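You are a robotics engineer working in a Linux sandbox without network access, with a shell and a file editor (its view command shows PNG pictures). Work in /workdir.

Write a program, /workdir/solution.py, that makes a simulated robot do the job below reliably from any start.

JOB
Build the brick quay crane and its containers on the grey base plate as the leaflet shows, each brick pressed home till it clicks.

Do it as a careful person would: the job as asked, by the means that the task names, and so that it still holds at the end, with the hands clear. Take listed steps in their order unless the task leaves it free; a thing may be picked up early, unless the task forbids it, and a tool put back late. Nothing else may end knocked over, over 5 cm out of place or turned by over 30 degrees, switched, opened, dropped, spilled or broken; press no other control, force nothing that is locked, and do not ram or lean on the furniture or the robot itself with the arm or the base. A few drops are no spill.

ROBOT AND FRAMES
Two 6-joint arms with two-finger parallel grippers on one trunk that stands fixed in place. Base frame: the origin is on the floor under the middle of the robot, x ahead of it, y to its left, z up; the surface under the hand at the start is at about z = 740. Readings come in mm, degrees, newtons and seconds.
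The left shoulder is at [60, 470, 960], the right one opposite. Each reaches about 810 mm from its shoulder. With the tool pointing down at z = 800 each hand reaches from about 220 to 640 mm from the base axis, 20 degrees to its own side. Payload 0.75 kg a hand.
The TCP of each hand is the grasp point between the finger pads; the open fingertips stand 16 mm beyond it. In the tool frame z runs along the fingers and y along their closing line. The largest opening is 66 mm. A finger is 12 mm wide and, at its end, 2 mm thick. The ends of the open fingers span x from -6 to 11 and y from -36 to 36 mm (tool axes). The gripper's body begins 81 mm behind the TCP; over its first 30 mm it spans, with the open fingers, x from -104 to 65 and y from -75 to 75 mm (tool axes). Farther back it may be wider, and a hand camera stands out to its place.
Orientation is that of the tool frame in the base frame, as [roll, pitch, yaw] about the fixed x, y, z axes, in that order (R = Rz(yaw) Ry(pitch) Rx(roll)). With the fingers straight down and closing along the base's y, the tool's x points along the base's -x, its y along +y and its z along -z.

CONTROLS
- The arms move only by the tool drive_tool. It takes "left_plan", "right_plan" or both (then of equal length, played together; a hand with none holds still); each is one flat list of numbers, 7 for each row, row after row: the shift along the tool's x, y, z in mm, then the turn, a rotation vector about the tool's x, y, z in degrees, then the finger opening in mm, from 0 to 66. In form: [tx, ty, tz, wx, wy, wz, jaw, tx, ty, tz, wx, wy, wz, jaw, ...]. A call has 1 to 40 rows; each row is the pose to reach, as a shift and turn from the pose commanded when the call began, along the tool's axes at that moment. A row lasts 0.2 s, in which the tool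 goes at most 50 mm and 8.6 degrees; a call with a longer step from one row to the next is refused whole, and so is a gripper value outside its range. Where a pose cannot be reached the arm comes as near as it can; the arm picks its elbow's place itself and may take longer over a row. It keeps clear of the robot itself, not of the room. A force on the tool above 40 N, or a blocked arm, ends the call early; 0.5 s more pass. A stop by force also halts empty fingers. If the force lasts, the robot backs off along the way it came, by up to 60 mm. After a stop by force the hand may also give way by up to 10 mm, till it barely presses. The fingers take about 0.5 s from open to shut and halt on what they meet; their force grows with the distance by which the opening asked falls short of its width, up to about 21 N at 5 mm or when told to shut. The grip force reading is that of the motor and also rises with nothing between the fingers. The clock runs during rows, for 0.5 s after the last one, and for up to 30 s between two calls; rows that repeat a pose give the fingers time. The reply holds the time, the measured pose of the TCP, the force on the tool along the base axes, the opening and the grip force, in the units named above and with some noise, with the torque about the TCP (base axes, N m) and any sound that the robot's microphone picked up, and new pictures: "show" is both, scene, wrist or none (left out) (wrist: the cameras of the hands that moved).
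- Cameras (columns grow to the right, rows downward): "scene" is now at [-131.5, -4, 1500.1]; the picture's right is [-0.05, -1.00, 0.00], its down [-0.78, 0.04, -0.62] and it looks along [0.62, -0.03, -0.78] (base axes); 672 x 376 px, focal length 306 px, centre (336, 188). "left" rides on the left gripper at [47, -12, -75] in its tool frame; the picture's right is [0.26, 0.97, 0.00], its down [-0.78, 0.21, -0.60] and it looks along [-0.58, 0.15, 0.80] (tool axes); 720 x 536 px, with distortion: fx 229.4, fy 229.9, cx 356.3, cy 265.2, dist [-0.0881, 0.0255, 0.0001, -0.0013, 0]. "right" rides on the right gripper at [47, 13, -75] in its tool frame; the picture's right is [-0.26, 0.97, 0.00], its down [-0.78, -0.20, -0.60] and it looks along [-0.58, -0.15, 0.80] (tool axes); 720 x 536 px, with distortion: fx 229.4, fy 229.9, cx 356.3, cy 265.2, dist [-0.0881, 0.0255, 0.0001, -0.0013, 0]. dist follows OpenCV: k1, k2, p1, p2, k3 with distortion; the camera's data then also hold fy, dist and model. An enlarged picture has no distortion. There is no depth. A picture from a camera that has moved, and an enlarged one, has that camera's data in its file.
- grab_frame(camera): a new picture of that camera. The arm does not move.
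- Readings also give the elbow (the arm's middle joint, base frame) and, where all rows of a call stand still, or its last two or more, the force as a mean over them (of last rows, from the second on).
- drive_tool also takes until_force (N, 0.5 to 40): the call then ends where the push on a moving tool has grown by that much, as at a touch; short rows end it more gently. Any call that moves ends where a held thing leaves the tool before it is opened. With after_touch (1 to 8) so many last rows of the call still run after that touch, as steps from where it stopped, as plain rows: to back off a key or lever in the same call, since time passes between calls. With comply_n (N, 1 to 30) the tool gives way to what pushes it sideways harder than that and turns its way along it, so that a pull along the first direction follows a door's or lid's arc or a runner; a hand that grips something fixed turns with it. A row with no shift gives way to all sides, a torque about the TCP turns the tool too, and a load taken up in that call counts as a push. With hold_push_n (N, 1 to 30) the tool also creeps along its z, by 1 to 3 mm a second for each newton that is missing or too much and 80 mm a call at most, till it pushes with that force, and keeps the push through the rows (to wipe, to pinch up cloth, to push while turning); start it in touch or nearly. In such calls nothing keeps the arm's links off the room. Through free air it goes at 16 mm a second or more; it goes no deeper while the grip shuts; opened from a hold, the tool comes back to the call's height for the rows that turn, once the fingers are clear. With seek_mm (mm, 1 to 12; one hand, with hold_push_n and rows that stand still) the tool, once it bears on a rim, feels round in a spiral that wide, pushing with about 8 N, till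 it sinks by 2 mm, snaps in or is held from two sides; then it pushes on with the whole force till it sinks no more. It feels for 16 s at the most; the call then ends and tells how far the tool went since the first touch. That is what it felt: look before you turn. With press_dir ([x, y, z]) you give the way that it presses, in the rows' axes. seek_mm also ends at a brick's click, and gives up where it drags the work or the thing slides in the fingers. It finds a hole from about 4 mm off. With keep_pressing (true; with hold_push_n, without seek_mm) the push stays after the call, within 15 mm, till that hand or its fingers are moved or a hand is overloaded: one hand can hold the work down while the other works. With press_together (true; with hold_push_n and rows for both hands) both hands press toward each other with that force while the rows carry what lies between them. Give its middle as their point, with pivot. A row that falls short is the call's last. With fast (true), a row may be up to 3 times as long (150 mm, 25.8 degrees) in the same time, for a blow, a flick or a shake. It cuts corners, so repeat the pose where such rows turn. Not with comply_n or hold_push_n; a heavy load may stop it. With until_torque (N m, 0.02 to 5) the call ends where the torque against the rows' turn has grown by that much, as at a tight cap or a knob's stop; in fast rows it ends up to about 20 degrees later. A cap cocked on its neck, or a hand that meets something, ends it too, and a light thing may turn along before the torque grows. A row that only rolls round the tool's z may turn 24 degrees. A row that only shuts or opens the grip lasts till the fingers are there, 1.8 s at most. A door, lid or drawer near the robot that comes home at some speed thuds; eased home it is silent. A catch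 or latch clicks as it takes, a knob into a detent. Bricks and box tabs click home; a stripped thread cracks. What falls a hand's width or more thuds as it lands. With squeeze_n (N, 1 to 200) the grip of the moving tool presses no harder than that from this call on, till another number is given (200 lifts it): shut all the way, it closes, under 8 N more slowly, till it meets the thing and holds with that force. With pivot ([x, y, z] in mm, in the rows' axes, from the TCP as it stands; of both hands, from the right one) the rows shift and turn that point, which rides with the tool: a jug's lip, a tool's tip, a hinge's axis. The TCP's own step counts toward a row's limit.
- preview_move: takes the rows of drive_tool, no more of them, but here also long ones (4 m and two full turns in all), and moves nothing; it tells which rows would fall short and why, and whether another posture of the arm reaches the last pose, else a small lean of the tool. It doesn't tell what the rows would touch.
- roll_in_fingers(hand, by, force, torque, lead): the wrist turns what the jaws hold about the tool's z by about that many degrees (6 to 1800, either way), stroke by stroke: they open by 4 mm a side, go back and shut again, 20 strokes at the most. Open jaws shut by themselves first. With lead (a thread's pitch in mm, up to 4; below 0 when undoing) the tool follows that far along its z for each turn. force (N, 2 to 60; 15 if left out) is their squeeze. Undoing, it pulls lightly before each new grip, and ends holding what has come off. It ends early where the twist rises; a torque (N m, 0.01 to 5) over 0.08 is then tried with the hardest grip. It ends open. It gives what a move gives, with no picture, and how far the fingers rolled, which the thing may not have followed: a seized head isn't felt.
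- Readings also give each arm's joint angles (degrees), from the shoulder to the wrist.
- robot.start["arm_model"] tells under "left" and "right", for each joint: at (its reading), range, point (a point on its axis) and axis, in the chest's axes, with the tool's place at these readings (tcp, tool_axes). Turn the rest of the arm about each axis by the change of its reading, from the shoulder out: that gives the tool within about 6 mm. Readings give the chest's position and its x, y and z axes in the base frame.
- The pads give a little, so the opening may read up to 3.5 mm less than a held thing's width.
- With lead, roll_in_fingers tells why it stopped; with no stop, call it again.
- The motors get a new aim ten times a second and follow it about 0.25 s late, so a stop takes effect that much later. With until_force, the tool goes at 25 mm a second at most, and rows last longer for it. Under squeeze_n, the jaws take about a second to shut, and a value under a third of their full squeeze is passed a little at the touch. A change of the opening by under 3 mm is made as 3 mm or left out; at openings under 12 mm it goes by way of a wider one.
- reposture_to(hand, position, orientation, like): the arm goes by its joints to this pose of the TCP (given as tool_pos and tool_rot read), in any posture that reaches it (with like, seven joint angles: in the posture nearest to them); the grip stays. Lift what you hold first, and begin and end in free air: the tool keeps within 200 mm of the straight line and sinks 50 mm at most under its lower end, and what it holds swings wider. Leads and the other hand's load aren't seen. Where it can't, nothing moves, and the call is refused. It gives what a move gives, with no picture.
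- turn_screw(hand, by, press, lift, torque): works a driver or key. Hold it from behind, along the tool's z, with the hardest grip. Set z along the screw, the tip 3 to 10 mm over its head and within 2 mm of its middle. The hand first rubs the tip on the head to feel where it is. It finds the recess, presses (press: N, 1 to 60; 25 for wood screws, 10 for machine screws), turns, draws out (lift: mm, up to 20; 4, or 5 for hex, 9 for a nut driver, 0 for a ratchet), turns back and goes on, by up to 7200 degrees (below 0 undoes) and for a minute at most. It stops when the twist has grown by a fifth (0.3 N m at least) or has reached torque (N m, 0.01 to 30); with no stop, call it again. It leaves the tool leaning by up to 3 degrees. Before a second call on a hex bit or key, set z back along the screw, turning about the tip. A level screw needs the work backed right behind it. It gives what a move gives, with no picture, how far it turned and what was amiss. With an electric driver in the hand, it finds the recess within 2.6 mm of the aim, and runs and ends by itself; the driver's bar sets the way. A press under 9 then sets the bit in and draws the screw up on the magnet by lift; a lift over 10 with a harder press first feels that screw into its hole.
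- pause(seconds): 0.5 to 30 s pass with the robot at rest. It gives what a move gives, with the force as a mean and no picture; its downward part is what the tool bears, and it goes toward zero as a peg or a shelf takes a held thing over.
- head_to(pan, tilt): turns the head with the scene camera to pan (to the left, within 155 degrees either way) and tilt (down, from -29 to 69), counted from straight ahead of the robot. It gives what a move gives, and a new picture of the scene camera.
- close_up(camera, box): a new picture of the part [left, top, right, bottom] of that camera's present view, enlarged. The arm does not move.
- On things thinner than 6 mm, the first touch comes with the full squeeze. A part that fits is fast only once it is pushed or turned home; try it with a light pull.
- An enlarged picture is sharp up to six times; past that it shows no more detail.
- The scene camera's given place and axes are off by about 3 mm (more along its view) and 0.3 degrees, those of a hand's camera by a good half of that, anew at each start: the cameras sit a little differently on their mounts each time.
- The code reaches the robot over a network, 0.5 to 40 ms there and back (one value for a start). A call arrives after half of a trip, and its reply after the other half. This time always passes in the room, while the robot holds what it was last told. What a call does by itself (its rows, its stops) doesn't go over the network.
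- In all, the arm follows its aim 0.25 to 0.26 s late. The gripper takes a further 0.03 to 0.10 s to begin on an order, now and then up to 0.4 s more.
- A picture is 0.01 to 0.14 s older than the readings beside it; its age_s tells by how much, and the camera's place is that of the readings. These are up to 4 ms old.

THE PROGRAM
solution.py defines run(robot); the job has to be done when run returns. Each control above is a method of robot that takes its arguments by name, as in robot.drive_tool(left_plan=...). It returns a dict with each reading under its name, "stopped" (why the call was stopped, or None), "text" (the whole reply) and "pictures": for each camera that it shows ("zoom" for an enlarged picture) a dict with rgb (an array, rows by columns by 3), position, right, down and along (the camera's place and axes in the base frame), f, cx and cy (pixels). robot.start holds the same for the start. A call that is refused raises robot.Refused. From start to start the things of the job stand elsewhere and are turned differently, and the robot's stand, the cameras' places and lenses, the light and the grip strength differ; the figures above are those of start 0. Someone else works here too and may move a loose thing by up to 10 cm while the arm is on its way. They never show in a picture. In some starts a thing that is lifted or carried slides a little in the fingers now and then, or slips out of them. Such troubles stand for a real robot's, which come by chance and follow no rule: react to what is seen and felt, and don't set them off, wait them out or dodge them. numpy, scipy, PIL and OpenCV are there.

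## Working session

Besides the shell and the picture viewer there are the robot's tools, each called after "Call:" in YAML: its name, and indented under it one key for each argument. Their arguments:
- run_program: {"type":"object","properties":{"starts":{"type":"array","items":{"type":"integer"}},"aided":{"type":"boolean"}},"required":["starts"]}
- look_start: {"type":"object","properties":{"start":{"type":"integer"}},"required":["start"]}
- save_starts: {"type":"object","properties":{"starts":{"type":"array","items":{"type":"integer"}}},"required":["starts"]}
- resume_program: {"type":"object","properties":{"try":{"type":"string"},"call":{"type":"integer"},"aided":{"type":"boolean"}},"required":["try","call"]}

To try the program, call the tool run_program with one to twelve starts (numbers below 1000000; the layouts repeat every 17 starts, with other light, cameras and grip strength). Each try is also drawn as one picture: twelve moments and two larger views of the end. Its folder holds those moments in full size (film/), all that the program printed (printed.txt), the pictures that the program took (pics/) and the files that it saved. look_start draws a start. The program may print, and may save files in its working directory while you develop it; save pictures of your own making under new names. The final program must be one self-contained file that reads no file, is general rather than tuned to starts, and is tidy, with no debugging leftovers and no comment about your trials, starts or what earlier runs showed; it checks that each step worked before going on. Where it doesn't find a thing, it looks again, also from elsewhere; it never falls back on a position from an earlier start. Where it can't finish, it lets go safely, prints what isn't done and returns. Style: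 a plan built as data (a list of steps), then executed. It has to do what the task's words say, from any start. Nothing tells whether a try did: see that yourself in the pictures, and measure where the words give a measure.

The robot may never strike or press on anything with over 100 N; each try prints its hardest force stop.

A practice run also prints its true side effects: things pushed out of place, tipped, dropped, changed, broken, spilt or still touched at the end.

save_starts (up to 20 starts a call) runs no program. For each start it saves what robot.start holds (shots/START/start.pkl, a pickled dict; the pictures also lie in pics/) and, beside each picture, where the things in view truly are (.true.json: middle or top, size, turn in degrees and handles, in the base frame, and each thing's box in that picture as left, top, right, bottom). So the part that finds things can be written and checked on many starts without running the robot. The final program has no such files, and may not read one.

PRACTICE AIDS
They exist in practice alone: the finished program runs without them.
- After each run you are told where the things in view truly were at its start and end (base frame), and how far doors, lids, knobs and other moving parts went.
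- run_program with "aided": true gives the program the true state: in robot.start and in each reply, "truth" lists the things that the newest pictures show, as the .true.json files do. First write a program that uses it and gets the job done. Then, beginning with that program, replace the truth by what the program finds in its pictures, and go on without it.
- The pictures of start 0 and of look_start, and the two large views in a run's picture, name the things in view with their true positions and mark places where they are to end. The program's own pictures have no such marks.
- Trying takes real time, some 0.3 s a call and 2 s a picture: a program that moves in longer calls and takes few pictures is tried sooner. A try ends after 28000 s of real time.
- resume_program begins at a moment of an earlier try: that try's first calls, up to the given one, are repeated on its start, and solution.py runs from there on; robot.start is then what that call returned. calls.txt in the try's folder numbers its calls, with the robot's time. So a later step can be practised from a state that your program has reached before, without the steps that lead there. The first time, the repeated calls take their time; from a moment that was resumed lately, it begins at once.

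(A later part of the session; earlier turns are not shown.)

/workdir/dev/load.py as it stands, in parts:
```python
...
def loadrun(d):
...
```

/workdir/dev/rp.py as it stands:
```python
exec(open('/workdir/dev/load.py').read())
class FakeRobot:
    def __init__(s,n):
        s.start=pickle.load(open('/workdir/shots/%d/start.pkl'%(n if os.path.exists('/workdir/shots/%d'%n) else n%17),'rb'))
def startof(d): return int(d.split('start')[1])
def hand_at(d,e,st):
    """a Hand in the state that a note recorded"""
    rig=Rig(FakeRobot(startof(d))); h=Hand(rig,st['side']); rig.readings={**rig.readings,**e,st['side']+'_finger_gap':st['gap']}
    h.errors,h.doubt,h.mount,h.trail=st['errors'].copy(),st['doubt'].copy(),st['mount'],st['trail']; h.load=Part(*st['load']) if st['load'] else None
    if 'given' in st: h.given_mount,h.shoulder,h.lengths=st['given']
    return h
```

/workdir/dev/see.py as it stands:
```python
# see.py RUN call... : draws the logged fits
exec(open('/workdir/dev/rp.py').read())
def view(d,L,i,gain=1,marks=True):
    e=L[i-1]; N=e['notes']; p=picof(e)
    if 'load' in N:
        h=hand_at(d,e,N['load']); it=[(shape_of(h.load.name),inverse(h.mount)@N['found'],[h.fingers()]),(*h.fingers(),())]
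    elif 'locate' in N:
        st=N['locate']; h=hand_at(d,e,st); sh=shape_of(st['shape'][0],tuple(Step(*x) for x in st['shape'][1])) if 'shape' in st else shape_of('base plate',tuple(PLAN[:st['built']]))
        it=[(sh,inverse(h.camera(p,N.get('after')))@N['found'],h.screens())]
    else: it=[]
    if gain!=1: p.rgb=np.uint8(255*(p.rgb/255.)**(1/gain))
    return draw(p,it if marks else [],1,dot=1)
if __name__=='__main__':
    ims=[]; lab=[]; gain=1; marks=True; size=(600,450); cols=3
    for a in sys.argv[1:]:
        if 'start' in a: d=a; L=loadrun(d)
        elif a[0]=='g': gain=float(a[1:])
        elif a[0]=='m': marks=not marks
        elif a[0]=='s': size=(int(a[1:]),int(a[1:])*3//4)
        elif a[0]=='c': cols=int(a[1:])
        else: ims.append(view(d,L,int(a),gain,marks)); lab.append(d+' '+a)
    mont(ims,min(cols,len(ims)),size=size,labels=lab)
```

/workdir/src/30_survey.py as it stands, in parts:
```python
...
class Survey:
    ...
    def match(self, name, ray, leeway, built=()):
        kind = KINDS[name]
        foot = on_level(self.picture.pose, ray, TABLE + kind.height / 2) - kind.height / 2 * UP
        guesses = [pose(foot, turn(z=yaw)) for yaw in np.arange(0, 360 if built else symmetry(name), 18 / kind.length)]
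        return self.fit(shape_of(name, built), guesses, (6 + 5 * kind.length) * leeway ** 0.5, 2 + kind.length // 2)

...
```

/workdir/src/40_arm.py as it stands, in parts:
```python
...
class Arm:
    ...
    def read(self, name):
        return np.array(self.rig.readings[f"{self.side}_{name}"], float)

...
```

Call:
run_program:
  starts: [0,3,5,6,8,12,14,16]
  aided: true

```text
start 0: the program ran to its end; ended at 1164 s after 665 calls; force stops 0; side effects: none; picture: runs/018_start0/film.png
truly, at the start (base frame, mm): grey base plate middle [414.0, -85.0, 745.0], turned 83.0 degrees; red two-by-four brick middle [579.0, -135.0, 752.0], turned -77.0 degrees; blue two-by-four brick middle [482.0, -277.0, 752.0], turned 54.0 degrees; black round brick middle [531.0, -177.0, 752.0], turned 23.0 degrees; black two-by-two brick middle [655.0, 137.0, 752.0], turned -104.0 degrees; black two-by-two brick middle [471.0, -374.0, 752.0], turned 148.0 degrees; green two-by-four brick middle [392.0, 388.0, 752.0], turned 113.0 degrees; white two-by-three brick middle [362.0, 62.0, 752.0], turned 87.0 degrees; yellow two-by-two brick middle [498.0, 221.0, 752.0], turned -7.0 degrees; yellow two-by-two brick middle [316.0, -56.0, 752.0], turned -11.0 degrees; yellow two-by-two brick middle [570.0, -225.0, 752.0], turned -77.0 degrees; yellow two-by-two brick middle [366.0, -236.0, 752.0], turned 3.0 degrees; yellow two-by-ten building plate middle [374.0, 222.0, 745.0], turned -21.0 degrees; blue two-by-two brick middle [302.0, -243.0, 752.0], turned 19.0 degrees; red two-by-two brick middle [405.0, 141.0, 752.0], turned -156.0 degrees; clear blue two-by-two brick middle [561.0, -309.0, 752.0], turned -47.0 degrees
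truly, at the end (base frame, mm): grey base plate middle [374.0, -106.0, 745.0], turned 73.0 degrees; red two-by-four brick middle [357.0, -50.0, 758.0], turned -107.0 degrees; blue two-by-four brick middle [329.0, -142.0, 758.0], turned -107.0 degrees; black round brick middle [371.0, -197.0, 758.0], turned -51.0 degrees; black two-by-two brick middle [395.0, -146.0, 758.0], turned -17.0 degrees; black two-by-two brick middle [423.0, -54.0, 758.0], turned -17.0 degrees; green two-by-four brick middle [353.0, -66.0, 777.0], turned -107.0 degrees; white two-by-three brick middle [331.0, -134.0, 777.0], turned 73.0 degrees; yellow two-by-two brick middle [395.0, -146.0, 796.0], turned -107.0 degrees; yellow two-by-two brick middle [395.0, -146.0, 777.0], turned 73.0 degrees; yellow two-by-two brick middle [423.0, -54.0, 796.0], turned -17.0 degrees; yellow two-by-two brick middle [423.0, -54.0, 777.0], turned -107.0 degrees; yellow two-by-ten building plate middle [404.0, -115.0, 809.0], turned -107.0 degrees; blue two-by-two brick middle [423.0, -54.0, 822.0], turned -107.0 degrees; red two-by-two brick middle [409.0, -100.0, 822.0], turned 73.0 degrees; clear blue two-by-two brick middle [395.0, -146.0, 822.0], turned 73.0 degrees
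panel 9, white roof: something lies where the white roof was to be put down
panel 9, white roof: the left arm fell short
built 19 clicks 19 calls 665 {'taps': 82, 'pics': 281, 'surveys': 4, 'pushes': 0, 'picks': 28} real 1607

start 3: the program ran to its end; ended at 970 s after 508 calls; force stops 0; side effects: crane is still touched; picture: runs/018_start3/film.png
truly, at the start (base frame, mm): grey base plate middle [405.0, -143.0, 745.0], turned 90.0 degrees; red two-by-four brick middle [520.0, -290.0, 752.0], turned 83.0 degrees; blue two-by-four brick middle [308.0, -212.0, 752.0], turned -76.0 degrees; black round brick middle [554.0, -181.0, 752.0], turned 3.0 degrees; black two-by-two brick middle [567.0, -123.0, 752.0], turned 176.0 degrees; black two-by-two brick middle [489.0, -122.0, 752.0], turned 2.0 degrees; green two-by-four brick middle [327.0, 234.0, 752.0], turned 45.0 degrees; white two-by-three brick middle [286.0, 53.0, 752.0], turned 90.0 degrees; yellow two-by-two brick middle [572.0, 133.0, 752.0], turned 29.0 degrees; yellow two-by-two brick middle [360.0, -317.0, 752.0], turned 36.0 degrees; yellow two-by-two brick middle [300.0, -82.0, 752.0], turned 47.0 degrees; yellow two-by-two brick middle [390.0, -455.0, 752.0], turned 38.0 degrees; yellow two-by-ten building plate middle [401.0, 54.0, 745.0], turned 160.0 degrees; blue two-by-two brick middle [437.0, -353.0, 752.0], turned -89.0 degrees; red two-by-two brick middle [526.0, 75.0, 752.0], turned -154.0 degrees; clear blue two-by-two brick middle [511.0, -205.0, 752.0], turned -86.0 degrees
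truly, at the end (base frame, mm): grey base plate middle [327.0, -446.0, 1053.0], turned 0.0 degrees; red two-by-four brick middle [373.0, -414.0, 1068.0], turned -180.0 degrees; blue two-by-four brick middle [278.0, -414.0, 1059.0], turned 0.0 degrees; black round brick middle [238.0, -470.0, 1059.0], turned -23.0 degrees; black two-by-two brick middle [294.0, -478.0, 1064.0], turned -180.0 degrees; black two-by-two brick middle [389.0, -478.0, 1073.0], turned -90.0 degrees; green two-by-four brick middle [356.0, -413.0, 1086.0], turned -180.0 degrees; white two-by-three brick middle [284.0, -413.0, 1079.0], turned 0.0 degrees; yellow two-by-two brick middle [290.0, -476.0, 1102.0], turned -180.0 degrees; yellow two-by-two brick middle [386.0, -475.0, 1111.0], turned 90.0 degrees; yellow two-by-two brick middle [292.0, -477.0, 1083.0], turned -180.0 degrees; yellow two-by-two brick middle [388.0, -476.0, 1092.0], turned -180.0 degrees; yellow two-by-ten building plate middle [321.0, -475.0, 1120.0], turned -180.0 degrees; blue two-by-two brick middle [437.0, -353.0, 752.0], turned -89.0 degrees; red two-by-two brick middle [526.0, 75.0, 752.0], turned -154.0 degrees; clear blue two-by-two brick middle [511.0, -205.0, 752.0], turned -86.0 degrees
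panel 3, black 2x2: the black 2x2 is not where it was
panel 7, yellow beam: the base plate is not where it was
panel 7, yellow beam: the base plate is not to be seen
panel 7, yellow beam: the base plate is not to be seen
panel 7, yellow beam: the base plate is not to be seen
panel 7, yellow beam: the base plate is not to be seen
the base plate is not to be seen
not done: yellow beam (panel 7), blue 2x2 (panel 8), red 2x2 (panel 8), clear 2x2 (panel 8), white roof (panel 9), blue slope (panel 9), black drum (panel 10), orange lamp (panel 10)
built 11 clicks 11 calls 508 {'taps': 50, 'pics': 284, 'surveys': 7, 'pushes': 0, 'picks': 15} real 1885

start 5: the program ran to its end; ended at 1412 s after 637 calls; force stops 1, the hardest at 42 N; side effects: none; picture: runs/018_start5/film.png
truly, at the start (base frame, mm): grey base plate middle [401.0, -73.0, 745.0], turned 90.0 degrees; red two-by-four brick middle [324.0, -278.0, 752.0], turned -8.0 degrees; blue two-by-four brick middle [481.0, -237.0, 752.0], turned -120.0 degrees; black round brick middle [440.0, 50.0, 752.0], turned -157.0 degrees; black two-by-two brick middle [651.0, 132.0, 752.0], turned 34.0 degrees; black two-by-two brick middle [514.0, 76.0, 752.0], turned -50.0 degrees; green two-by-four brick middle [311.0, 74.0, 752.0], turned 82.0 degrees; white two-by-three brick middle [310.0, 342.0, 752.0], turned -83.0 degrees; yellow two-by-two brick middle [539.0, -87.0, 752.0], turned -56.0 degrees; yellow two-by-two brick middle [543.0, -315.0, 752.0], turned 43.0 degrees; yellow two-by-two brick middle [306.0, -1.0, 752.0], turned 145.0 degrees; yellow two-by-two brick middle [528.0, -159.0, 752.0], turned -107.0 degrees; yellow two-by-ten building plate middle [411.0, 192.0, 745.0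], turned 73.0 degrees; blue two-by-two brick middle [291.0, -92.0, 752.0], turned -115.0 degrees; red two-by-two brick middle [561.0, 153.0, 752.0], turned -11.0 degrees; clear blue two-by-two brick middle [379.0, -212.0, 752.0], turned 133.0 degrees
truly, at the end (base frame, mm): grey base plate middle [391.0, -47.0, 745.0], turned 77.0 degrees; red two-by-four brick middle [371.0, 7.0, 758.0], turned 77.0 degrees; blue two-by-four brick middle [349.0, -86.0, 758.0], turned 77.0 degrees; black round brick middle [394.0, -138.0, 758.0], turned -146.0 degrees; black two-by-two brick middle [415.0, -85.0, 758.0], turned -103.0 degrees; black two-by-two brick middle [437.0, 8.0, 758.0], turned -13.0 degrees; green two-by-four brick middle [367.0, -8.0, 777.0], turned -103.0 degrees; white two-by-three brick middle [351.0, -78.0, 777.0], turned 77.0 degrees; yellow two-by-two brick middle [415.0, -85.0, 796.0], turned 167.0 degrees; yellow two-by-two brick middle [437.0, 8.0, 797.0], turned -103.0 degrees; yellow two-by-two brick middle [437.0, 8.0, 777.0], turned -103.0 degrees; yellow two-by-two brick middle [415.0, -85.0, 777.0], turned 167.0 degrees; yellow two-by-ten building plate middle [422.0, -54.0, 809.0], turned -103.0 degrees; blue two-by-two brick middle [437.0, 8.0, 822.0], turned 167.0 degrees; red two-by-two brick middle [426.0, -39.0, 822.0], turned -103.0 degrees; clear blue two-by-two brick middle [415.0, -85.0, 822.0], turned -13.0 degrees
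panel 5, yellow 2x2: the yellow 2x2 is not where it was
panel 7, yellow beam: the left arm cannot reach that far
panel 9, blue slope: no blue slope is to be seen
panel 9, blue slope: no blue slope is to be seen
panel 9, blue slope: no blue slope is to be seen
panel 9, blue slope: no blue slope is to be seen
panel 9, blue slope: no blue slope is to be seen
not done: blue slope (panel 9), black drum (panel 10), orange lamp (panel 10)
built 16 clicks 16 calls 637 {'taps': 64, 'pics': 352, 'surveys': 8, 'pushes': 1, 'picks': 19} real 2670

start 6: the program ran to its end; ended at 1114 s after 659 calls; force stops 0; side effects: none; picture: runs/018_start6/film.png
truly, at the start (base frame, mm): grey base plate middle [344.0, -135.0, 745.0], turned 102.0 degrees; red two-by-four brick middle [523.0, -236.0, 752.0], turned -42.0 degrees; blue two-by-four brick middle [482.0, -320.0, 752.0], turned 120.0 degrees; black round brick middle [514.0, -42.0, 752.0], turned -27.0 degrees; black two-by-two brick middle [375.0, 79.0, 752.0], turned 80.0 degrees; black two-by-two brick middle [552.0, -466.0, 752.0], turned 156.0 degrees; green two-by-four brick middle [323.0, 281.0, 752.0], turned 58.0 degrees; white two-by-three brick middle [414.0, 22.0, 752.0], turned -176.0 degrees; yellow two-by-two brick middle [579.0, 187.0, 752.0], turned -64.0 degrees; yellow two-by-two brick middle [310.0, -281.0, 752.0], turned -23.0 degrees; yellow two-by-two brick middle [302.0, -370.0, 752.0], turned 102.0 degrees; yellow two-by-two brick middle [382.0, -324.0, 752.0], turned -121.0 degrees; yellow two-by-ten building plate middle [452.0, 152.0, 745.0], turned -105.0 degrees; blue two-by-two brick middle [324.0, -446.0, 752.0], turned -1.0 degrees; red two-by-two brick middle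 [522.0, 147.0, 752.0], turned -77.0 degrees; clear blue two-by-two brick middle [503.0, -126.0, 752.0], turned -163.0 degrees
truly, at the end (base frame, mm): grey base plate middle [342.0, -132.0, 745.0], turned 99.0 degrees; red two-by-four brick middle [303.0, -90.0, 758.0], turned -81.0 degrees; blue two-by-four brick middle [318.0, -184.0, 758.0], turned -81.0 degrees; black round brick middle [380.0, -215.0, 758.0], turned 70.0 degrees; black two-by-two brick middle [379.0, -158.0, 758.0], turned 99.0 degrees; black two-by-two brick middle [363.0, -63.0, 758.0], turned 9.0 degrees; green two-by-four brick middle [305.0, -105.0, 777.0], turned -81.0 degrees; white two-by-three brick middle [317.0, -176.0, 777.0], turned 99.0 degrees; yellow two-by-two brick middle [379.0, -158.0, 797.0], turned 9.0 degrees; yellow two-by-two brick middle [363.0, -63.0, 797.0], turned -171.0 degrees; yellow two-by-two brick middle [379.0, -158.0, 777.0], turned 99.0 degrees; yellow two-by-two brick middle [363.0, -63.0, 777.0], turned 99.0 degrees; yellow two-by-ten building plate middle [373.0, -126.0, 809.0], turned 99.0 degrees; blue two-by-two brick middle [363.0, -63.0, 822.0], turned -171.0 degrees; red two-by-two brick middle [371.0, -111.0, 822.0], turned -171.0 degrees; clear blue two-by-two brick middle [378.0, -158.0, 822.0], turned 100.0 degrees
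panel 4, white 2x3: the white 2x3 is not where it was
built 19 clicks 19 calls 659 {'taps': 72, 'pics': 278, 'surveys': 3, 'pushes': 0, 'picks': 26} real 1594

start 8: the program ran to its end; ended at 1156 s after 685 calls; force stops 0; side effects: none; picture: runs/018_start8/film.png
truly, at the start (base frame, mm): grey base plate middle [447.0, -117.0, 745.0], turned 91.0 degrees; red two-by-four brick middle [502.0, -313.0, 752.0], turned -117.0 degrees; blue two-by-four brick middle [556.0, -165.0, 752.0], turned 11.0 degrees; black round brick middle [379.0, 8.0, 752.0], turned 18.0 degrees; black two-by-two brick middle [402.0, 285.0, 752.0], turned -153.0 degrees; black two-by-two brick middle [350.0, -443.0, 752.0], turned 165.0 degrees; green two-by-four brick middle [470.0, 168.0, 752.0], turned -80.0 degrees; white two-by-three brick middle [639.0, 121.0, 752.0], turned 170.0 degrees; yellow two-by-two brick middle [623.0, 188.0, 752.0], turned -118.0 degrees; yellow two-by-two brick middle [440.0, -461.0, 752.0], turned -36.0 degrees; yellow two-by-two brick middle [357.0, -138.0, 752.0], turned -117.0 degrees; yellow two-by-two brick middle [353.0, -373.0, 752.0], turned 90.0 degrees; yellow two-by-ten building plate middle [578.0, 35.0, 745.0], turned -10.0 degrees; blue two-by-two brick middle [425.0, -289.0, 752.0], turned 140.0 degrees; red two-by-two brick middle [424.0, 52.0, 752.0], turned -11.0 degrees; clear blue two-by-two brick middle [615.0, -313.0, 752.0], turned 76.0 degrees
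truly, at the end (base frame, mm): grey base plate middle [434.0, -119.0, 745.0], turned 87.0 degrees; red two-by-four brick middle [405.0, -69.0, 758.0], turned 87.0 degrees; blue two-by-four brick middle [399.0, -165.0, 758.0], turned 87.0 degrees; black round brick middle [453.0, -208.0, 758.0], turned 45.0 degrees; black two-by-two brick middle [464.0, -153.0, 758.0], turned 177.0 degrees; black two-by-two brick middle [470.0, -57.0, 758.0], turned -3.0 degrees; green two-by-four brick middle [404.0, -85.0, 777.0], turned 87.0 degrees; white two-by-three brick middle [400.0, -157.0, 777.0], turned 87.0 degrees; yellow two-by-two brick middle [464.0, -153.0, 797.0], turned -93.0 degrees; yellow two-by-two brick middle [469.0, -57.0, 777.0], turned 87.0 degrees; yellow two-by-two brick middle [469.0, -57.0, 796.0], turned -3.0 degrees; yellow two-by-two brick middle [464.0, -153.0, 777.0], turned -3.0 degrees; yellow two-by-ten building plate middle [466.0, -121.0, 809.0], turned -93.0 degrees; blue two-by-two brick middle [469.0, -57.0, 822.0], turned -3.0 degrees; red two-by-two brick middle [467.0, -105.0, 822.0], turned 177.0 degrees; clear blue two-by-two brick middle [464.0, -153.0, 822.0], turned 177.0 degrees
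built 19 clicks 19 calls 685 {'taps': 101, 'pics': 297, 'surveys': 2, 'pushes': 0, 'picks': 27} real 1729

start 12: the program ran to its end; ended at 1078 s after 649 calls; force stops 2, the hardest at 40 N; side effects: none; picture: runs/018_start12/film.png
truly, at the start (base frame, mm): grey base plate middle [395.0, -67.0, 745.0], turned 86.0 degrees; red two-by-four brick middle [449.0, -298.0, 752.0], turned -149.0 degrees; blue two-by-four brick middle [338.0, -243.0, 752.0], turned 94.0 degrees; black round brick middle [295.0, 193.0, 752.0], turned 139.0 degrees; black two-by-two brick middle [409.0, 67.0, 752.0], turned 2.0 degrees; black two-by-two brick middle [472.0, -232.0, 752.0], turned 170.0 degrees; green two-by-four brick middle [613.0, 159.0, 752.0], turned -2.0 degrees; white two-by-three brick middle [500.0, -23.0, 752.0], turned -72.0 degrees; yellow two-by-two brick middle [539.0, 84.0, 752.0], turned 132.0 degrees; yellow two-by-two brick middle [296.0, -111.0, 752.0], turned -148.0 degrees; yellow two-by-two brick middle [354.0, -368.0, 752.0], turned 30.0 degrees; yellow two-by-two brick middle [290.0, -395.0, 752.0], turned -143.0 degrees; yellow two-by-ten building plate middle [361.0, 118.0, 745.0], turned 178.0 degrees; blue two-by-two brick middle [271.0, -211.0, 752.0], turned 168.0 degrees; red two-by-two brick middle [488.0, 163.0, 752.0], turned 146.0 degrees; clear blue two-by-two brick middle [496.0, -100.0, 752.0], turned -52.0 degrees
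truly, at the end (base frame, mm): grey base plate middle [358.0, -60.0, 745.0], turned 80.0 degrees; red two-by-four brick middle [335.0, -7.0, 758.0], turned -100.0 degrees; blue two-by-four brick middle [319.0, -102.0, 758.0], turned -100.0 degrees; black round brick middle [367.0, -150.0, 758.0], turned 63.0 degrees; black two-by-two brick middle [385.0, -96.0, 758.0], turned 80.0 degrees; black two-by-two brick middle [400.0, -2.0, 758.0], turned -10.0 degrees; green two-by-four brick middle [332.0, -23.0, 777.0], turned -99.0 degrees; white two-by-three brick middle [320.0, -94.0, 777.0], turned -100.0 degrees; yellow two-by-two brick middle [400.0, -2.0, 796.0], turned 170.0 degrees; yellow two-by-two brick middle [384.0, -96.0, 796.0], turned 171.0 degrees; yellow two-by-two brick middle [400.0, -2.0, 777.0], turned 171.0 degrees; yellow two-by-two brick middle [385.0, -96.0, 777.0], turned 170.0 degrees; yellow two-by-ten building plate middle [390.0, -65.0, 809.0], turned -100.0 degrees; blue two-by-two brick middle [400.0, -2.0, 822.0], turned -9.0 degrees; red two-by-two brick middle [392.0, -49.0, 822.0], turned -9.0 degrees; clear blue two-by-two brick middle [384.0, -96.0, 822.0], turned -99.0 degrees
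panel 6, yellow 2x2: the right arm stopped: stopped in row 8 (right hand): the force on the tool passed its limit at 40 N (the readings are from after the stop); the commanded pose is now the measured one
panel 10, orange lamp: the right arm stopped: stopped in row 11 (right hand): the force on the tool passed its limit at 40 N (the readings are from after the stop); the commanded pose is now the measured one
built 19 clicks 19 calls 649 {'taps': 89, 'pics': 307, 'surveys': 4, 'pushes': 0, 'picks': 23} real 1769

start 14: the program ran to its end; ended at 258 s after 122 calls; force stops 0; side effects: crane is still touched; picture: runs/018_start14/film.png
truly, at the start (base frame, mm): grey base plate middle [446.0, -224.0, 745.0], turned 92.0 degrees; red two-by-four brick middle [628.0, -478.0, 752.0], turned 62.0 degrees; blue two-by-four brick middle [357.0, -230.0, 752.0], turned -89.0 degrees; black round brick middle [599.0, 93.0, 752.0], turned 145.0 degrees; black two-by-two brick middle [545.0, -100.0, 752.0], turned 107.0 degrees; black two-by-two brick middle [468.0, -480.0, 752.0], turned -132.0 degrees; green two-by-four brick middle [356.0, 42.0, 752.0], turned 83.0 degrees; white two-by-three brick middle [411.0, 120.0, 752.0], turned 56.0 degrees; yellow two-by-two brick middle [457.0, 213.0, 752.0], turned 44.0 degrees; yellow two-by-two brick middle [559.0, -457.0, 752.0], turned -41.0 degrees; yellow two-by-two brick middle [537.0, -323.0, 752.0], turned -77.0 degrees; yellow two-by-two brick middle [604.0, -285.0, 752.0], turned 142.0 degrees; yellow two-by-ten building plate middle [472.0, 44.0, 745.0], turned -92.0 degrees; blue two-by-two brick middle [386.0, -515.0, 752.0], turned -150.0 degrees; red two-by-two brick middle [545.0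, 11.0, 752.0], turned -1.0 degrees; clear blue two-by-two brick middle [493.0, -555.0, 752.0], turned 130.0 degrees
truly, at the end (base frame, mm): grey base plate middle [450.0, -222.0, 745.0], turned 92.0 degrees; red two-by-four brick middle [416.0, -176.0, 758.0], turned 92.0 degrees; blue two-by-four brick middle [420.0, -272.0, 758.0], turned 92.0 degrees; black round brick middle [288.0, 465.0, 1125.0], turned -29.0 degrees; black two-by-two brick middle [545.0, -100.0, 752.0], turned 107.0 degrees; black two-by-two brick middle [468.0, -480.0, 752.0], turned -132.0 degrees; green two-by-four brick middle [356.0, 42.0, 752.0], turned 83.0 degrees; white two-by-three brick middle [411.0, 120.0, 752.0], turned 56.0 degrees; yellow two-by-two brick middle [457.0, 213.0, 752.0], turned 44.0 degrees; yellow two-by-two brick middle [559.0, -457.0, 752.0], turned -41.0 degrees; yellow two-by-two brick middle [537.0, -323.0, 752.0], turned -77.0 degrees; yellow two-by-two brick middle [604.0, -285.0, 752.0], turned 142.0 degrees; yellow two-by-ten building plate middle [472.0, 44.0, 745.0], turned -92.0 degrees; blue two-by-two brick middle [386.0, -515.0, 752.0], turned -150.0 degrees; red two-by-two brick middle [545.0, 11.0, 752.0], turned -1.0 degrees; clear blue two-by-two brick middle [493.0, -555.0, 752.0], turned 130.0 degrees
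panel 2, black bollard: something lies where the black bollard was to be put down
panel 2, black bollard: the left arm fell short
panel 2, black bollard: something lies where the black bollard was to be put down
panel 2, black bollard: the left arm fell short
panel 2, black bollard: something lies where the black bollard was to be put down
the left arm fell short
not done: black bollard (panel 2), black 2x2 (panel 3), black 2x2 (panel 3), green 2x4 (panel 4), white 2x3 (panel 4), yellow 2x2 (panel 5), yellow 2x2 (panel 5), yellow 2x2 (panel 6), yellow 2x2 (panel 6), yellow beam (panel 7), blue 2x2 (panel 8), red 2x2 (panel 8), clear 2x2 (panel 8), white roof (panel 9), blue slope (panel 9), black drum (panel 10), orange lamp (panel 10)
built 2 clicks 2 calls 122 {'taps': 9, 'pics': 54, 'surveys': 6, 'pushes': 0, 'picks': 3} real 417

start 16: the program ran to its end; ended at 1348 s after 624 calls; force stops 1, the hardest at 40 N; side effects: none; picture: runs/018_start16/film.png
truly, at the start (base frame, mm): grey base plate middle [396.0, -131.0, 745.0], turned -91.0 degrees; red two-by-four brick middle [566.0, -224.0, 752.0], turned -62.0 degrees; blue two-by-four brick middle [456.0, -480.0, 752.0], turned -123.0 degrees; black round brick middle [289.0, -60.0, 752.0], turned -31.0 degrees; black two-by-two brick middle [462.0, -264.0, 752.0], turned -57.0 degrees; black two-by-two brick middle [578.0, -338.0, 752.0], turned 26.0 degrees; green two-by-four brick middle [353.0, 152.0, 752.0], turned -56.0 degrees; white two-by-three brick middle [314.0, 263.0, 752.0], turned 122.0 degrees; yellow two-by-two brick middle [573.0, -147.0, 752.0], turned -179.0 degrees; yellow two-by-two brick middle [297.0, -134.0, 752.0], turned -62.0 degrees; yellow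 two-by-two brick middle [371.0, -429.0, 752.0], turned 14.0 degrees; yellow two-by-two brick middle [375.0, -334.0, 752.0], turned -124.0 degrees; yellow two-by-ten building plate middle [471.0, 94.0, 745.0], turned -76.0 degrees; blue two-by-two brick middle [303.0, -315.0, 752.0], turned 57.0 degrees; red two-by-two brick middle [543.0, -93.0, 752.0], turned -65.0 degrees; clear blue two-by-two brick middle [400.0, -263.0, 752.0], turned 99.0 degrees
truly, at the end (base frame, mm): grey base plate middle [382.0, -139.0, 745.0], turned -92.0 degrees; red two-by-four brick middle [352.0, -91.0, 758.0], turned -92.0 degrees; blue two-by-four brick middle [349.0, -187.0, 758.0], turned 88.0 degrees; black round brick middle [404.0, -228.0, 758.0], turned -117.0 degrees; black two-by-two brick middle [416.0, -76.0, 758.0], turned 88.0 degrees; black two-by-two brick middle [413.0, -172.0, 758.0], turned 178.0 degrees; green two-by-four brick middle [351.0, -107.0, 777.0], turned 89.0 degrees; white two-by-three brick middle [349.0, -179.0, 777.0], turned -92.0 degrees; yellow two-by-two brick middle [413.0, -172.0, 797.0], turned -1.0 degrees; yellow two-by-two brick middle [416.0, -76.0, 777.0], turned 178.0 degrees; yellow two-by-two brick middle [416.0, -76.0, 797.0], turned 178.0 degrees; yellow two-by-two brick middle [413.0, -172.0, 777.0], turned 88.0 degrees; yellow two-by-ten building plate middle [414.0, -140.0, 809.0], turned -92.0 degrees; blue two-by-two brick middle [416.0, -76.0, 822.0], turned -92.0 degrees; red two-by-two brick middle [415.0, -124.0, 822.0], turned 179.0 degrees; clear blue two-by-two brick middle [413.0, -172.0, 822.0], turned -92.0 degrees
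panel 9, blue slope: the fingers do not get down beside the blue slope
panel 10, black drum: no black drum is to be seen
panel 10, black drum: no black drum is to be seen
panel 10, black drum: no black drum is to be seen
panel 10, black drum: no black drum is to be seen
panel 10, black drum: no black drum is to be seen
not done: black drum (panel 10), orange lamp (panel 10)
built 17 clicks 17 calls 624 {'taps': 55, 'pics': 334, 'surveys': 7, 'pushes': 1, 'picks': 21} real 2874
```

View /workdir/runs/018_start6/film.png

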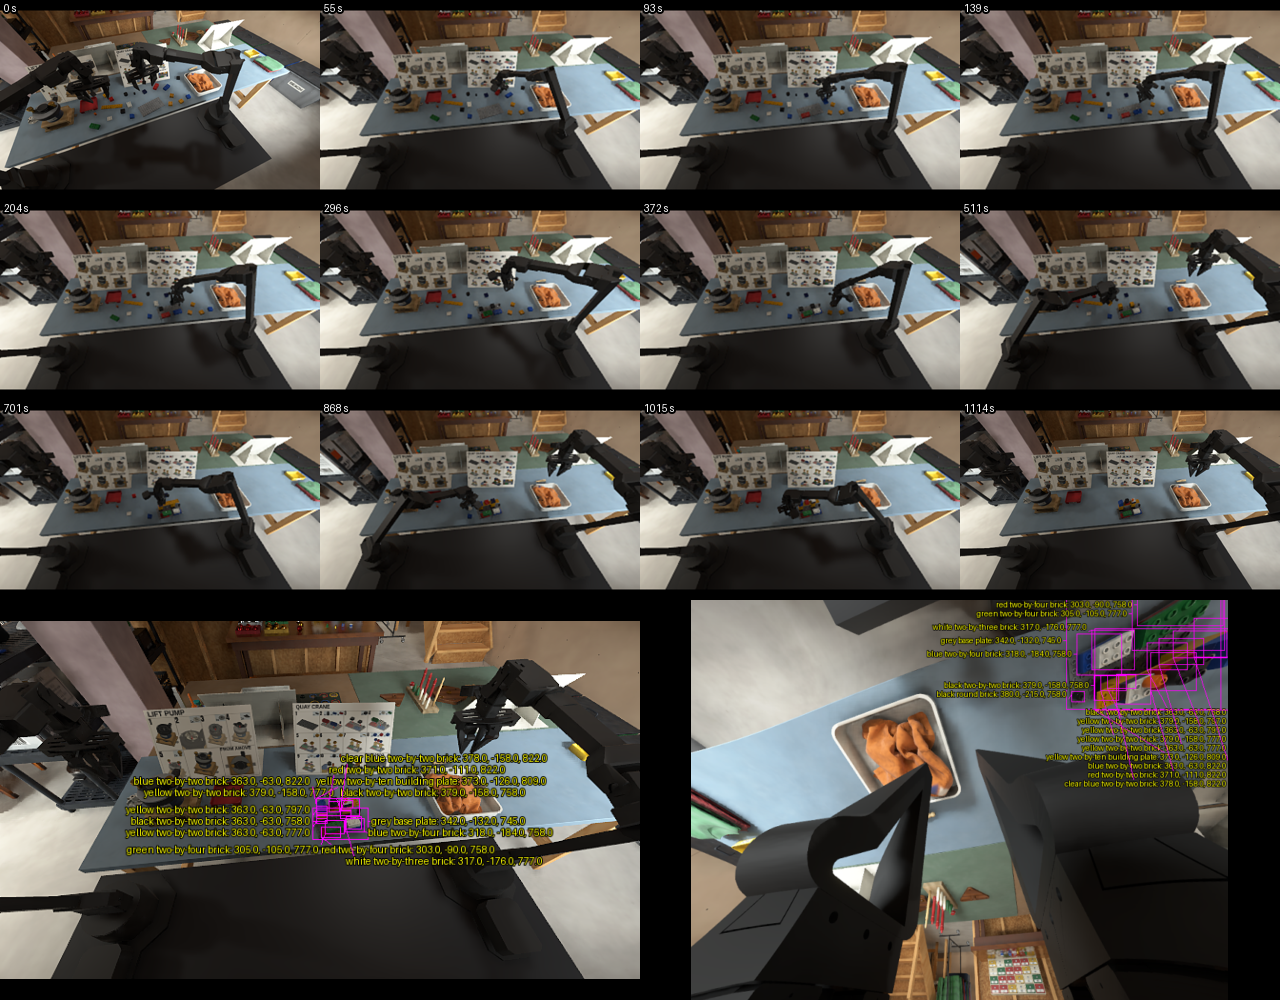

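```bash
cd /workdir; cat > dev/ev.py <<'E'
# truth events: what moved at which call
import pickle,sys,glob,numpy as np
for d in sys.argv[1:]:
  for d in sorted(glob.glob('/workdir/runs/'+d)):
    L=pickle.load(open(d+'/log.pkl','rb')); last=None; out=[]; step=None
    for i,e in enumerate(L):
        if 'state' in e['notes']: step=e['notes']['state']['built']
        for t in e.get('truth') or []:
            if t['name']=='grey base plate':
                v=np.array(t['centre']+[t['yaw']])
                if last is not None and (np.abs(v-last)>2.5).any(): out.append('%d(s%s):%s'%(i+1,step,(v-last).astype(int)))
                last=v
    print(d.split('/')[-1],' '.join(out))
E
python3 dev/ev.py '018*'
```

```text
018_start0 134(s3):[-5 -1  0 -3] 137(s3):[-4 -2  0  0] 218(s5):[1 0 3 0] 221(s5):[-1  0 -3  0] 305(s9):[-4  0  0 -2] 386(s11):[-4 -2  0  0] 617(s17):[-3 -1  0 -1]
018_start12 44(s0):[-3 -3  0 -1] 151(s3):[-5 -2  0 -1] 175(s3):[-5 -2  0 -2] 381(s10):[6 1 0 3] 569(s17):[ 0  5  0 -2] 575(s17):[ 0  3  0 -1] 578(s17):[-1  3  0 -1] 581(s17):[ 0  3  0 -1] 587(s17):[-1  5  0 -2] 603(s18):[3 6 0 0] 617(s18):[ 3  0  0 -1] 619(s18):[ 3  0  0 -1]
018_start14 65(s1):[3 0 0 1]
018_start16 328(s11):[-3 -2  0  0]
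018_start3 382(s11):[-3  0  0 -1] 390(s11):[-5 -3  0 -1] 394(s11):[ 1 -5  3  1] 397(s11):[-2  1 -3  0] 398(s11):[-3 -2  0  0] 399(s11):[-4 -3  0  0] 402(s11):[-3 -4 30  0] 403(s11):[ -48 -282  277  -86]
018_start5 76(s1):[5 0 0 0] 160(s4):[0 6 0 0] 161(s5):[-2 -4  0 -1] 186(s5):[-2  3  0 -1] 198(s5):[-1  3  0 -2] 324(s10):[-5  0  0  0] 343(s11):[ 0  3  0 -3] 350(s11):[ 0  3  0 -1] 356(s11):[-1  5  0 -2]
018_start6 
018_start8 43(s0):[-3 -2  0 -1] 328(s9):[ 3  0  0 -1] 430(s11):[-4  1  0 -2] 585(s16):[-3  1  0 -1] 675(s18):[4 1 0 0]
```

```bash
cd /workdir && cat > dev/tr.sh <<'E'
#!/bin/bash
# tr.sh RUN from to [grep -v pattern]
awk -v a=$2 -v b=$3 '$1>=a && $1<=b' /workdir/runs/$1/trace.txt | grep -Ev "${4:-^$}" | sed -E 's/ +/ /g; s/\[ /[/; s/ \]/]/; s/-0\.( |\])/0\1/g; s/\.( |\])/\1/g' | cut -c1-170
E
chmod +x dev/tr.sh; dev/tr.sh 018_start12 140 155; echo; dev/tr.sh 018_start12 564 592 "locate|load"; echo; dev/tr.sh 018_start3 374 402
```

```text
 140 press 20 moved [-0.1 0 -0.1] F [-5.9 -8.6 21.7]
 141 press 26 moved [-0.1 -0.1 -0.5] F [-7.3 -8.9 26.4]
 142 press 0 moved [-0.5 -0.5 0.3] F [-3.7 -5.8 0.3]
 143 locate 0.73 777 [-0.1 0 0.1 0.1 0.1 0]
 144 load 0.78 196 [-0.1 0 0.8 0 0.2 0] gap 30.40
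 144 rel [0.9 0 3.6 0.2 0.3 -0.2] miss 0.95
 145 descend miss [-0.8 -0.3 1.1] Fz 5.70
 145 rel [0.3 -0.8 3.7 0 0 -0.2] miss 0.91
 146 locate 0.73 765 [0.7 -1.4 0.1 0.1 0 0.4]
 147 load 0.78 196 [0 0 0 0 0 0] gap 30.40
 147 rel [-0.1 1.2 3.6 0 0 -0.6] miss 1.25
 148 descend miss [-0.5 0.4 1] Fz 3.30
 148 rel [-0.4 -0.5 3.6 0 0.2 0.1] miss 0.66
 149 locate 0.74 749 [0.9 -1.6 -0.1 0.1 0 0.5]
 150 load 0.78 196 [0 0 0 0 0 0] gap 30.40
 150 rel [-1 1.8 3.8 0 0.2 -0.5] miss 2.16
 151 descend miss [0.5 0.5 1.3] Fz 4.90
 151 rel [-0.5 0.5 3.9 0.1 -0.2 -0.2] miss 0.71
 152 locate 0.75 719 [2.3 -4.8 -0.2 0.2 0.2 -1.5]
 153 load 0.79 196 [0 0 0 0 0 0] gap 30.40
 153 rel [-3.8 3.9 3.7 0 -0.4 1.5] miss 5.72
 154 descend miss [0 0.2 0.9] Fz 4.90
 154 rel [-0.3 0 3.5 0 0.4 0] miss 0.31
 155 locate 0.74 763 [-0.7 0 0.1 0.1 0 0.3]

 565 rel [-2.8 -0.6 3.7 -0.2 0.1 -0.3] miss 2.88
 566 descend miss [0.7 0.9 1.2] Fz 3.20
 566 rel [-1 0.7 3.8 0.4 0.1 0] miss 1.21
 568 rel [-1 0.6 3.8 0.3 0 0.1] miss 1.15
 569 descend miss [-0.2 1 1.1] Fz 2.80
 569 rel [-1 -0.1 3.7 0.4 -0.1 0] miss 1.02
 571 rel [3.1 0.2 3.9 0.4 0 1.9] miss 3.42
 572 descend miss [-0.2 -0.7 1.3] Fz 1.00
 572 rel [0.7 -0.1 3.9 0 -0.3 -0.4] miss 0.79
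 574 rel [2.1 1.3 3.8 0.1 -0.4 0.3] miss 2.55
 575 descend miss [0.3 0.2 1.1] Fz 1.80
 575 rel [-0.3 0.3 3.7 0.1 0 0.1] miss 0.40
 577 rel [2.7 0.2 3.6 0.4 0.1 0.6] miss 2.82
 578 descend miss [-0.6 -0.3 0.9] Fz 0.20
 578 rel [0.4 -0.5 3.5 0.2 0 -0.3] miss 0.70
 580 rel [2.7 0.6 3.5 0.1 0 0.8] miss 2.90
 581 descend miss [0 -0.4 1.1] Fz 1.00
 581 rel [0.3 0.1 3.7 0.2 0 -0.4] miss 0.43
 583 rel [2.7 0.3 3.7 0.2 0 0.6] miss 2.78
 584 descend miss [0.8 -1 0.9] Fz 1.00
 584 rel [0.9 0.9 3.5 0.1 -0.2 0.1] miss 1.30
 586 rel [1.2 0.2 3.9 0 -0.2 0.8] miss 1.35
 587 descend miss [0.5 -0.4 1.5] Fz 1.50
 587 rel [0.3 0.6 4.1 0.1 -0.1 0] miss 0.67
 589 rel [4 1.6 3.8 0.2 0.6 2.1] miss 4.68
 590 descend miss [0.3 0.5 0.6] Fz 1.00
 590 rel [-0.5 0.3 3.2 0.3 -0.1 -0.1] miss 0.58
 592 rel [0.1 -0.3 3.4 0.3 0.1 -0.1] miss 0.30

 374 locate 0.79 1009 [-0.5 0.3 -0.2 0.1 0.1 0.1]
 375 load 0.84 598 [0 0 0.1 -0.1 -0.2 0] gap 30.90
 375 rel [0.8 0 4 0 -0.1 -0.4] miss 0.94
 376 descend miss [-0.6 -0.6 1.8] Fz 5.50
 376 rel [0.6 -0.7 4.4 0 0.3 -0.3] miss 1.09
 377 locate 0.78 1035 [0.4 -2 -0.1 0.1 0.1 -0.9]
 378 load 0.85 597 [0 0 0.1 -0.1 -0.5 0] gap 30.90
 378 rel [-0.4 1.5 4.4 -0.2 -0.2 0.6] miss 1.97
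 379 descend miss [0 0.8 1.1] Fz 3.70
 379 rel [-0.8 0 3.7 -0.1 0 0] miss 0.81
 380 locate 0.78 1002 [-0.5 0.7 -0.2 0.1 0.1 0.1]
 381 load 0.84 596 [0 0 0.1 -0.1 -0.3 0] gap 30.90
 381 rel [-0.2 -0.8 3.9 -0.2 -0.2 -0.1] miss 0.92
 382 descend miss [1.2 0 1.8] Fz 5.20
 382 rel [-0.1 1.1 4.3 0.1 0.4 -0.1] miss 1.28
 383 locate 0.77 1047 [0.1 -2.6 -0.1 0.1 0.1 -1.3]
 384 load 0.84 596 [0 0 0.1 0 -0.5 0] gap 30.90
 384 rel [-0.9 4 4.4 0.1 -0.2 1.2] miss 4.99
 385 descend miss [-0.2 -0.2 1] Fz 3.20
 385 rel [0.3 -0.3 3.6 0 0.1 -0.4] miss 0.69
 386 locate 0.79 1007 [0.1 0 -0.1 0.1 0.1 -0.3]
 387 load 0.84 596 [0 0 0.1 0 -0.3 0] gap 30.90
 387 rel [0.1 -0.5 3.7 0 -0.2 -0.2] miss 0.64
 388 press 12 moved [0.1 0.1 -0.4] F [ 0.6 0.5 15.4]
 389 press 20 moved [0.3 -0.1 -0.8] F [ 3.2 2.4 21.5]
 390 press 26 moved [-5.9 -6.5 -17.9] F [ 5.4 5 12.5]
 391 press 0 moved [-0.3 -0.3 -0.1] F [0.2 -0.1 -1.5]
 392 locate 0.60 1220 [3.1 -4.8 -0.2 0.1 0.1 -0.2]
 393 load 0.41 518 [-5.7 -0.3 13.9 0 4.9 -0.5] gap 27.30
 393 rel [-2.3 -0.5 -1.3 -1.4 3 -0.4] miss 2.52
 394 descend miss [0.2 -0.6 -0.5] Fz 1.10
 394 rel [0.6 0.2 2 0.2 0.3 0] miss 0.64
 395 locate 0.64 893 [4.5 1.6 2.5 0.8 -0.9 0.2]
 396 load 0.82 550 [2.4 0.1 3.8 0.2 -1.7 0.3] gap 27.30
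 396 rel [-0.2 -0.5 2.8 -0.4 -0.4 0] miss 0.63
 397 press 12 moved [-0.8 -1 -3.4] F [7.7 6.6 13.7]
 398 press 20 moved [-3.7 -3.8 -12.4] F [ 1.1 0.9 12.2]
 399 press 26 moved [-5.4 -6.1 -15.9] F [ 3.7 2.8 14.2]
 400 press 0 moved [-0.2 -0.2 -0.1] F [-2.6 -2.2 -1.1]
 401 locate 0.00 0 [0 0 0 0 0 0]
 401 !!!! find_plate the base plate is not where it was
```

```bash
cd /workdir && cat > dev/pr.py <<'E'
# press statistics from traces
import sys,glob,re,collections,numpy as np
R=collections.defaultdict(list); T=collections.defaultdict(list)
for a in sys.argv[1:]:
  for d in sorted(glob.glob('/workdir/runs/'+a)):
    cur=None; n=d.split('start')[1]; taps=None
    for l in open(d+'/trace.txt'):
        if '== STEP' in l: kind=' '.join(l.split()[4:-1])
        elif ' fit_on' in l and '!!' not in l: taps=0
        elif 'descend miss' in l and taps is not None: taps+=1
        elif ' fitted' in l: T[kind].append(taps); taps=None
        elif ' rel ' in l: miss=float(l.split()[-1])
        elif 'push_home' in l: miss=-1
        elif 'click' in l: clicked=True
        if re.match(r' *\d+ +press ',l):
            f=float(l.split()[2])
            if f==0: R[kind].append((miss,cur,clicked,n)); cur=None
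            else: cur=f
        elif 'click' not in l and '>>' not in l: clicked=False
for k,v in R.items():
    print('%-13s'%k,'taps %.1f max %d'%(np.mean(T[k]),max(T[k])),'click at',dict(sorted(collections.Counter(int(x[1]) for x in v if x[2] and x[0]>=0).items())),'fail',['%.2f'%x[0] for x in v if not x[2] and x[0]>=0],'push',[(x[1],x[2]) for x in v if x[0]<0])
A=[x for v in R.values() for x in v if x[0]>=0]
print([(lo,sum(x[2] for x in A if lo<=x[0]<lo+.1999),sum(1 for x in A if lo<=x[0]<lo+.1999)) for lo in (0,.2,.4,.6,.8,1)])
E
python3 dev/pr.py '018*'; dev/tr.sh 018_start14 76 104; echo; dev/tr.sh 018_start0 512 540 | grep -B6 -A2 '!!!!' ; grep -B5 -A1 '!!!!' runs/018_start12/trace.txt | cut -c1-150
```

```text
red 2x4       taps 2.6 max 6 click at {20: 4, 26: 4} fail ['0.88', '0.88'] push []
blue 2x4      taps 1.6 max 2 click at {20: 3, 26: 5} fail [] push []
black bollard taps 1.9 max 2 click at {12: 7} fail [] push []
black 2x2     taps 3.9 max 16 click at {12: 12, 20: 2} fail ['0.69', '0.76', '0.82'] push []
green 2x4     taps 2.1 max 8 click at {20: 7} fail ['0.81'] push []
white 2x3     taps 2.0 max 5 click at {12: 1, 20: 6} fail ['0.77', '0.90'] push []
yellow 2x2    taps 2.1 max 6 click at {12: 20, 20: 8} fail ['0.63', '0.29'] push []
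yellow beam   taps 3.7 max 8 click at {20: 1, 26: 3} fail ['0.72', '0.64', '0.63', '0.75', '0.50'] push [(24.0, False), (24.0, True), (30.0, False)]
blue 2x2      taps 1.7 max 2 click at {12: 4, 20: 2} fail [] push []
red 2x2       taps 2.0 max 5 click at {12: 4, 20: 2} fail ['0.82', '0.73'] push []
clear 2x2     taps 2.2 max 5 click at {12: 2, 20: 4} fail ['0.63'] push []
white roof    taps 1.5 max 2 click at {12: 3, 20: 3} fail [] push []
blue slope    taps 2.6 max 7 click at {12: 4, 26: 1} fail ['0.75', '0.41', '0.53'] push []
black drum    taps 3.8 max 10 click at {12: 4} fail [] push []
orange lamp   taps 2.5 max 4 click at {12: 3, 20: 1} fail ['0.66'] push []
[(0, 23, 23), (0.2, 41, 42), (0.4, 29, 32), (0.6, 23, 35), (0.8, 4, 10), (1, 0, 0)]
 77 locate 0.78 107 [-3 2.2 -0.1 0 -0.1 0.1]
 78 descend miss [-1.1 1.8 -0.6] Fz 5.30
 79 locate 0.63 109 [-0.5 -0.4 0 0 0 7.6]
 80 grip 14.50
 82 load 0.57 67 [0.7 -0.4 0 0.2 -0.2 0] gap 14.50
 82 put_down left [340 -40 0]
 84 load 0.61 67 [0 0.1 0 0.1 0.1 0] gap 14.50
 85 >> ["left hand out of reach, approached as far as the arm can: row 1 (row 1: the arm would meet the robot's body; short by 3.0 mm and 0.0 degrees)"]
 85 descend miss [-0.6 -4.1 59.4] Fz 6.80
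 85 !!!! put_down something lies where the black bollard was to be put down
 88 !!!! survey the left arm fell short
 98 survey plate [461.2 -229.9 -87.8] loose 16 built 2
 98 put_down left [360 180 0]
 101 load 0.63 68 [-0.1 0.1 0 -0.1 0 0] gap 14.40
 102 >> ["left hand out of reach, approached as far as the arm can: row 2 (row 2: the arm would meet the robot's body; short by 4.0 mm and 1.0 degrees)"]
 102 descend miss [-7 -0.9 49.2] Fz 4.10
 102 !!!! put_down something lies where the black bollard was to be put down

 364  fitted True
 364 == STEP 10 yellow 2x2 t=569
 364  pick right yellow 2x2 [ 298.6 -109.4   31.5] tilt 0
 367    locate 0.91 229 [ -8.8   8.5   0.2   0.   -0.  -18.1]
 368       >> ['stopped in row 8 (right hand): the force on the tool passed its limit at 40 N (the readings are from after the stop); the commanded po
 368 !!!! descend the right arm stopped: stopped in row 8 (right hand): the force on the tool passed its limit at 40 N (the readings are from after th
 378 survey plate [356.4 -85.  -94. ] loose 9 built 10
--
 598  fitted True
 598 == STEP 18 orange lamp t=973
 598  pick right orange lamp [301.5 -56.5  30. ] tilt 6
 602    locate 0.83 113 [-2.9  4.2  0.1  0.1 -0.1  0. ]
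 603       >> ['stopped in row 11 (right hand): the force on the tool passed its limit at 40 N (the readings are from after the stop); the commanded p
 603 !!!! descend the right arm stopped: stopped in row 11 (right hand): the force on the tool passed its limit at 40 N (the readings are from after t
 613 survey plate [355.9 -57.3 -98.6] loose 1 built 18
```

```bash
cd /workdir && grep -h "out of reach" runs/018*/trace.txt | cut -c1-260; grep -n '!!!!' runs/018_start{0,5,16}/trace.txt | cut -c1-130; cat > /tmp/q.py <<'E'
exec(open('/workdir/dev/rp.py').read())
for d in ('018_start14','018_start0'):
    L=loadrun(d)
    for e in L:
        if any('out of reach' in x for x in e['extra']): print(d,e['i'],e['left_joint angles'],e['left_tool_pos'],e['left_tool_rot'],e['left_elbow'])
Q=np.array([e[s+'_joint angles'] for d in glob.glob('/workdir/runs/018*') for e in pickle.load(open(d+'/log.pkl','rb')) for s in ('left','right') if 'left_tool_pos' in e])
print(Q.min(0),Q.max(0))
for lo in range(-180,180,20):
    m=(Q[:,6]>=lo)&(Q[:,6]<lo+20); print(lo,Q[m,5].max() if m.any() else None,end='; ')
E
python3 /tmp/q.py
```

```text
 493       >> ["left hand out of reach, approached as far as the arm can: row 3 (row 3: the arm would meet the robot's body; short by 11.0 mm and 1.0 degrees)"]
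  85       >> ["left hand out of reach, approached as far as the arm can: row 1 (row 1: the arm would meet the robot's body; short by 3.0 mm and 0.0 degrees)"]
 102       >> ["left hand out of reach, approached as far as the arm can: row 2 (row 2: the arm would meet the robot's body; short by 4.0 mm and 1.0 degrees)"]
 119       >> ["left hand out of reach, approached as far as the arm can: row 3 (row 3: the arm would meet the robot's body; short by 15.0 mm and 4.0 degrees)"]
runs/018_start0/trace.txt:535: 493 !!!! put_down something lies where the white roof was to be put down
runs/018_start0/trace.txt:536: 497 !!!! survey the left arm fell short
runs/018_start5/trace.txt:310: 255 !!!! pick the yellow 2x2 is not where it was
runs/018_start5/trace.txt:441: 376 !!!! press the left arm stopped: stopped in row 4 (left hand): the force on the tool passed its
runs/018_start5/trace.txt:444: 380 !!!! descend the left arm cannot reach that far
runs/018_start5/trace.txt:576: 530 !!!! build no blue slope is to be seen
runs/018_start5/trace.txt:579: 553 !!!! build no blue slope is to be seen
runs/018_start5/trace.txt:582: 574 !!!! build no blue slope is to be seen
runs/018_start5/trace.txt:585: 595 !!!! build no blue slope is to be seen
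runs/018_start5/trace.txt:588: 616 !!!! build no blue slope is to be seen
runs/018_start16/trace.txt:379: 339 !!!! press the right arm stopped: stopped in row 6 (right hand): the force on the tool passed 
runs/018_start16/trace.txt:494: 449 !!!! pick the fingers do not get down beside the blue slope
runs/018_start16/trace.txt:540: 517 !!!! build no black drum is to be seen
runs/018_start16/trace.txt:543: 540 !!!! build no black drum is to be seen
runs/018_start16/trace.txt:546: 561 !!!! build no black drum is to be seen
runs/018_start16/trace.txt:549: 582 !!!! build no black drum is to be seen
runs/018_start16/trace.txt:552: 603 !!!! build no black drum is to be seen
018_start14 85 [74.5, 46.5, 0.0, 72.2, -43.4, 57.1, -84.7] [320.6, -36.7, 820.5] [-179.9, -37.2, -2.2] [129.0, 220.9, 1123.9]
018_start14 102 [59.8, 19.3, 0.0, 128.2, -74.2, 30.6, -59.8] [338.8, 185.9, 810.7] [180.0, -36.8, -5.1] [138.1, 335.9, 1223.0]
018_start14 119 [59.4, 19.3, 0.0, 129.7, -79.9, 29.5, -55.2] [339.2, 188.4, 808.5] [179.4, -37.7, -6.1] [138.9, 336.0, 1224.1]
018_start0 493 [75.5, 51.1, 0.0, 64.3, -29.2, 58.7, -95.5] [283.4, -62.7, 794.1] [180.0, -26.2, -5.1] [128.0, 208.0, 1102.2]
[  -9.4  -25.2    0.    28.3  -79.9   21.6 -163.5] [ 75.9  67.5   0.  144.2  62.1 112.6 169.3]
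-180 65.1; -160 78.7; -140 80.9; -120 84.9; -100 77.3; -80 85.2; -60 90.7; -40 88.2; -20 112.6; 0 108.0; 20 102.2; 40 105.2; 60 111.6; 80 79.8; 100 87.2; 120 92.0; 140 88.6; 160 78.5; 
```

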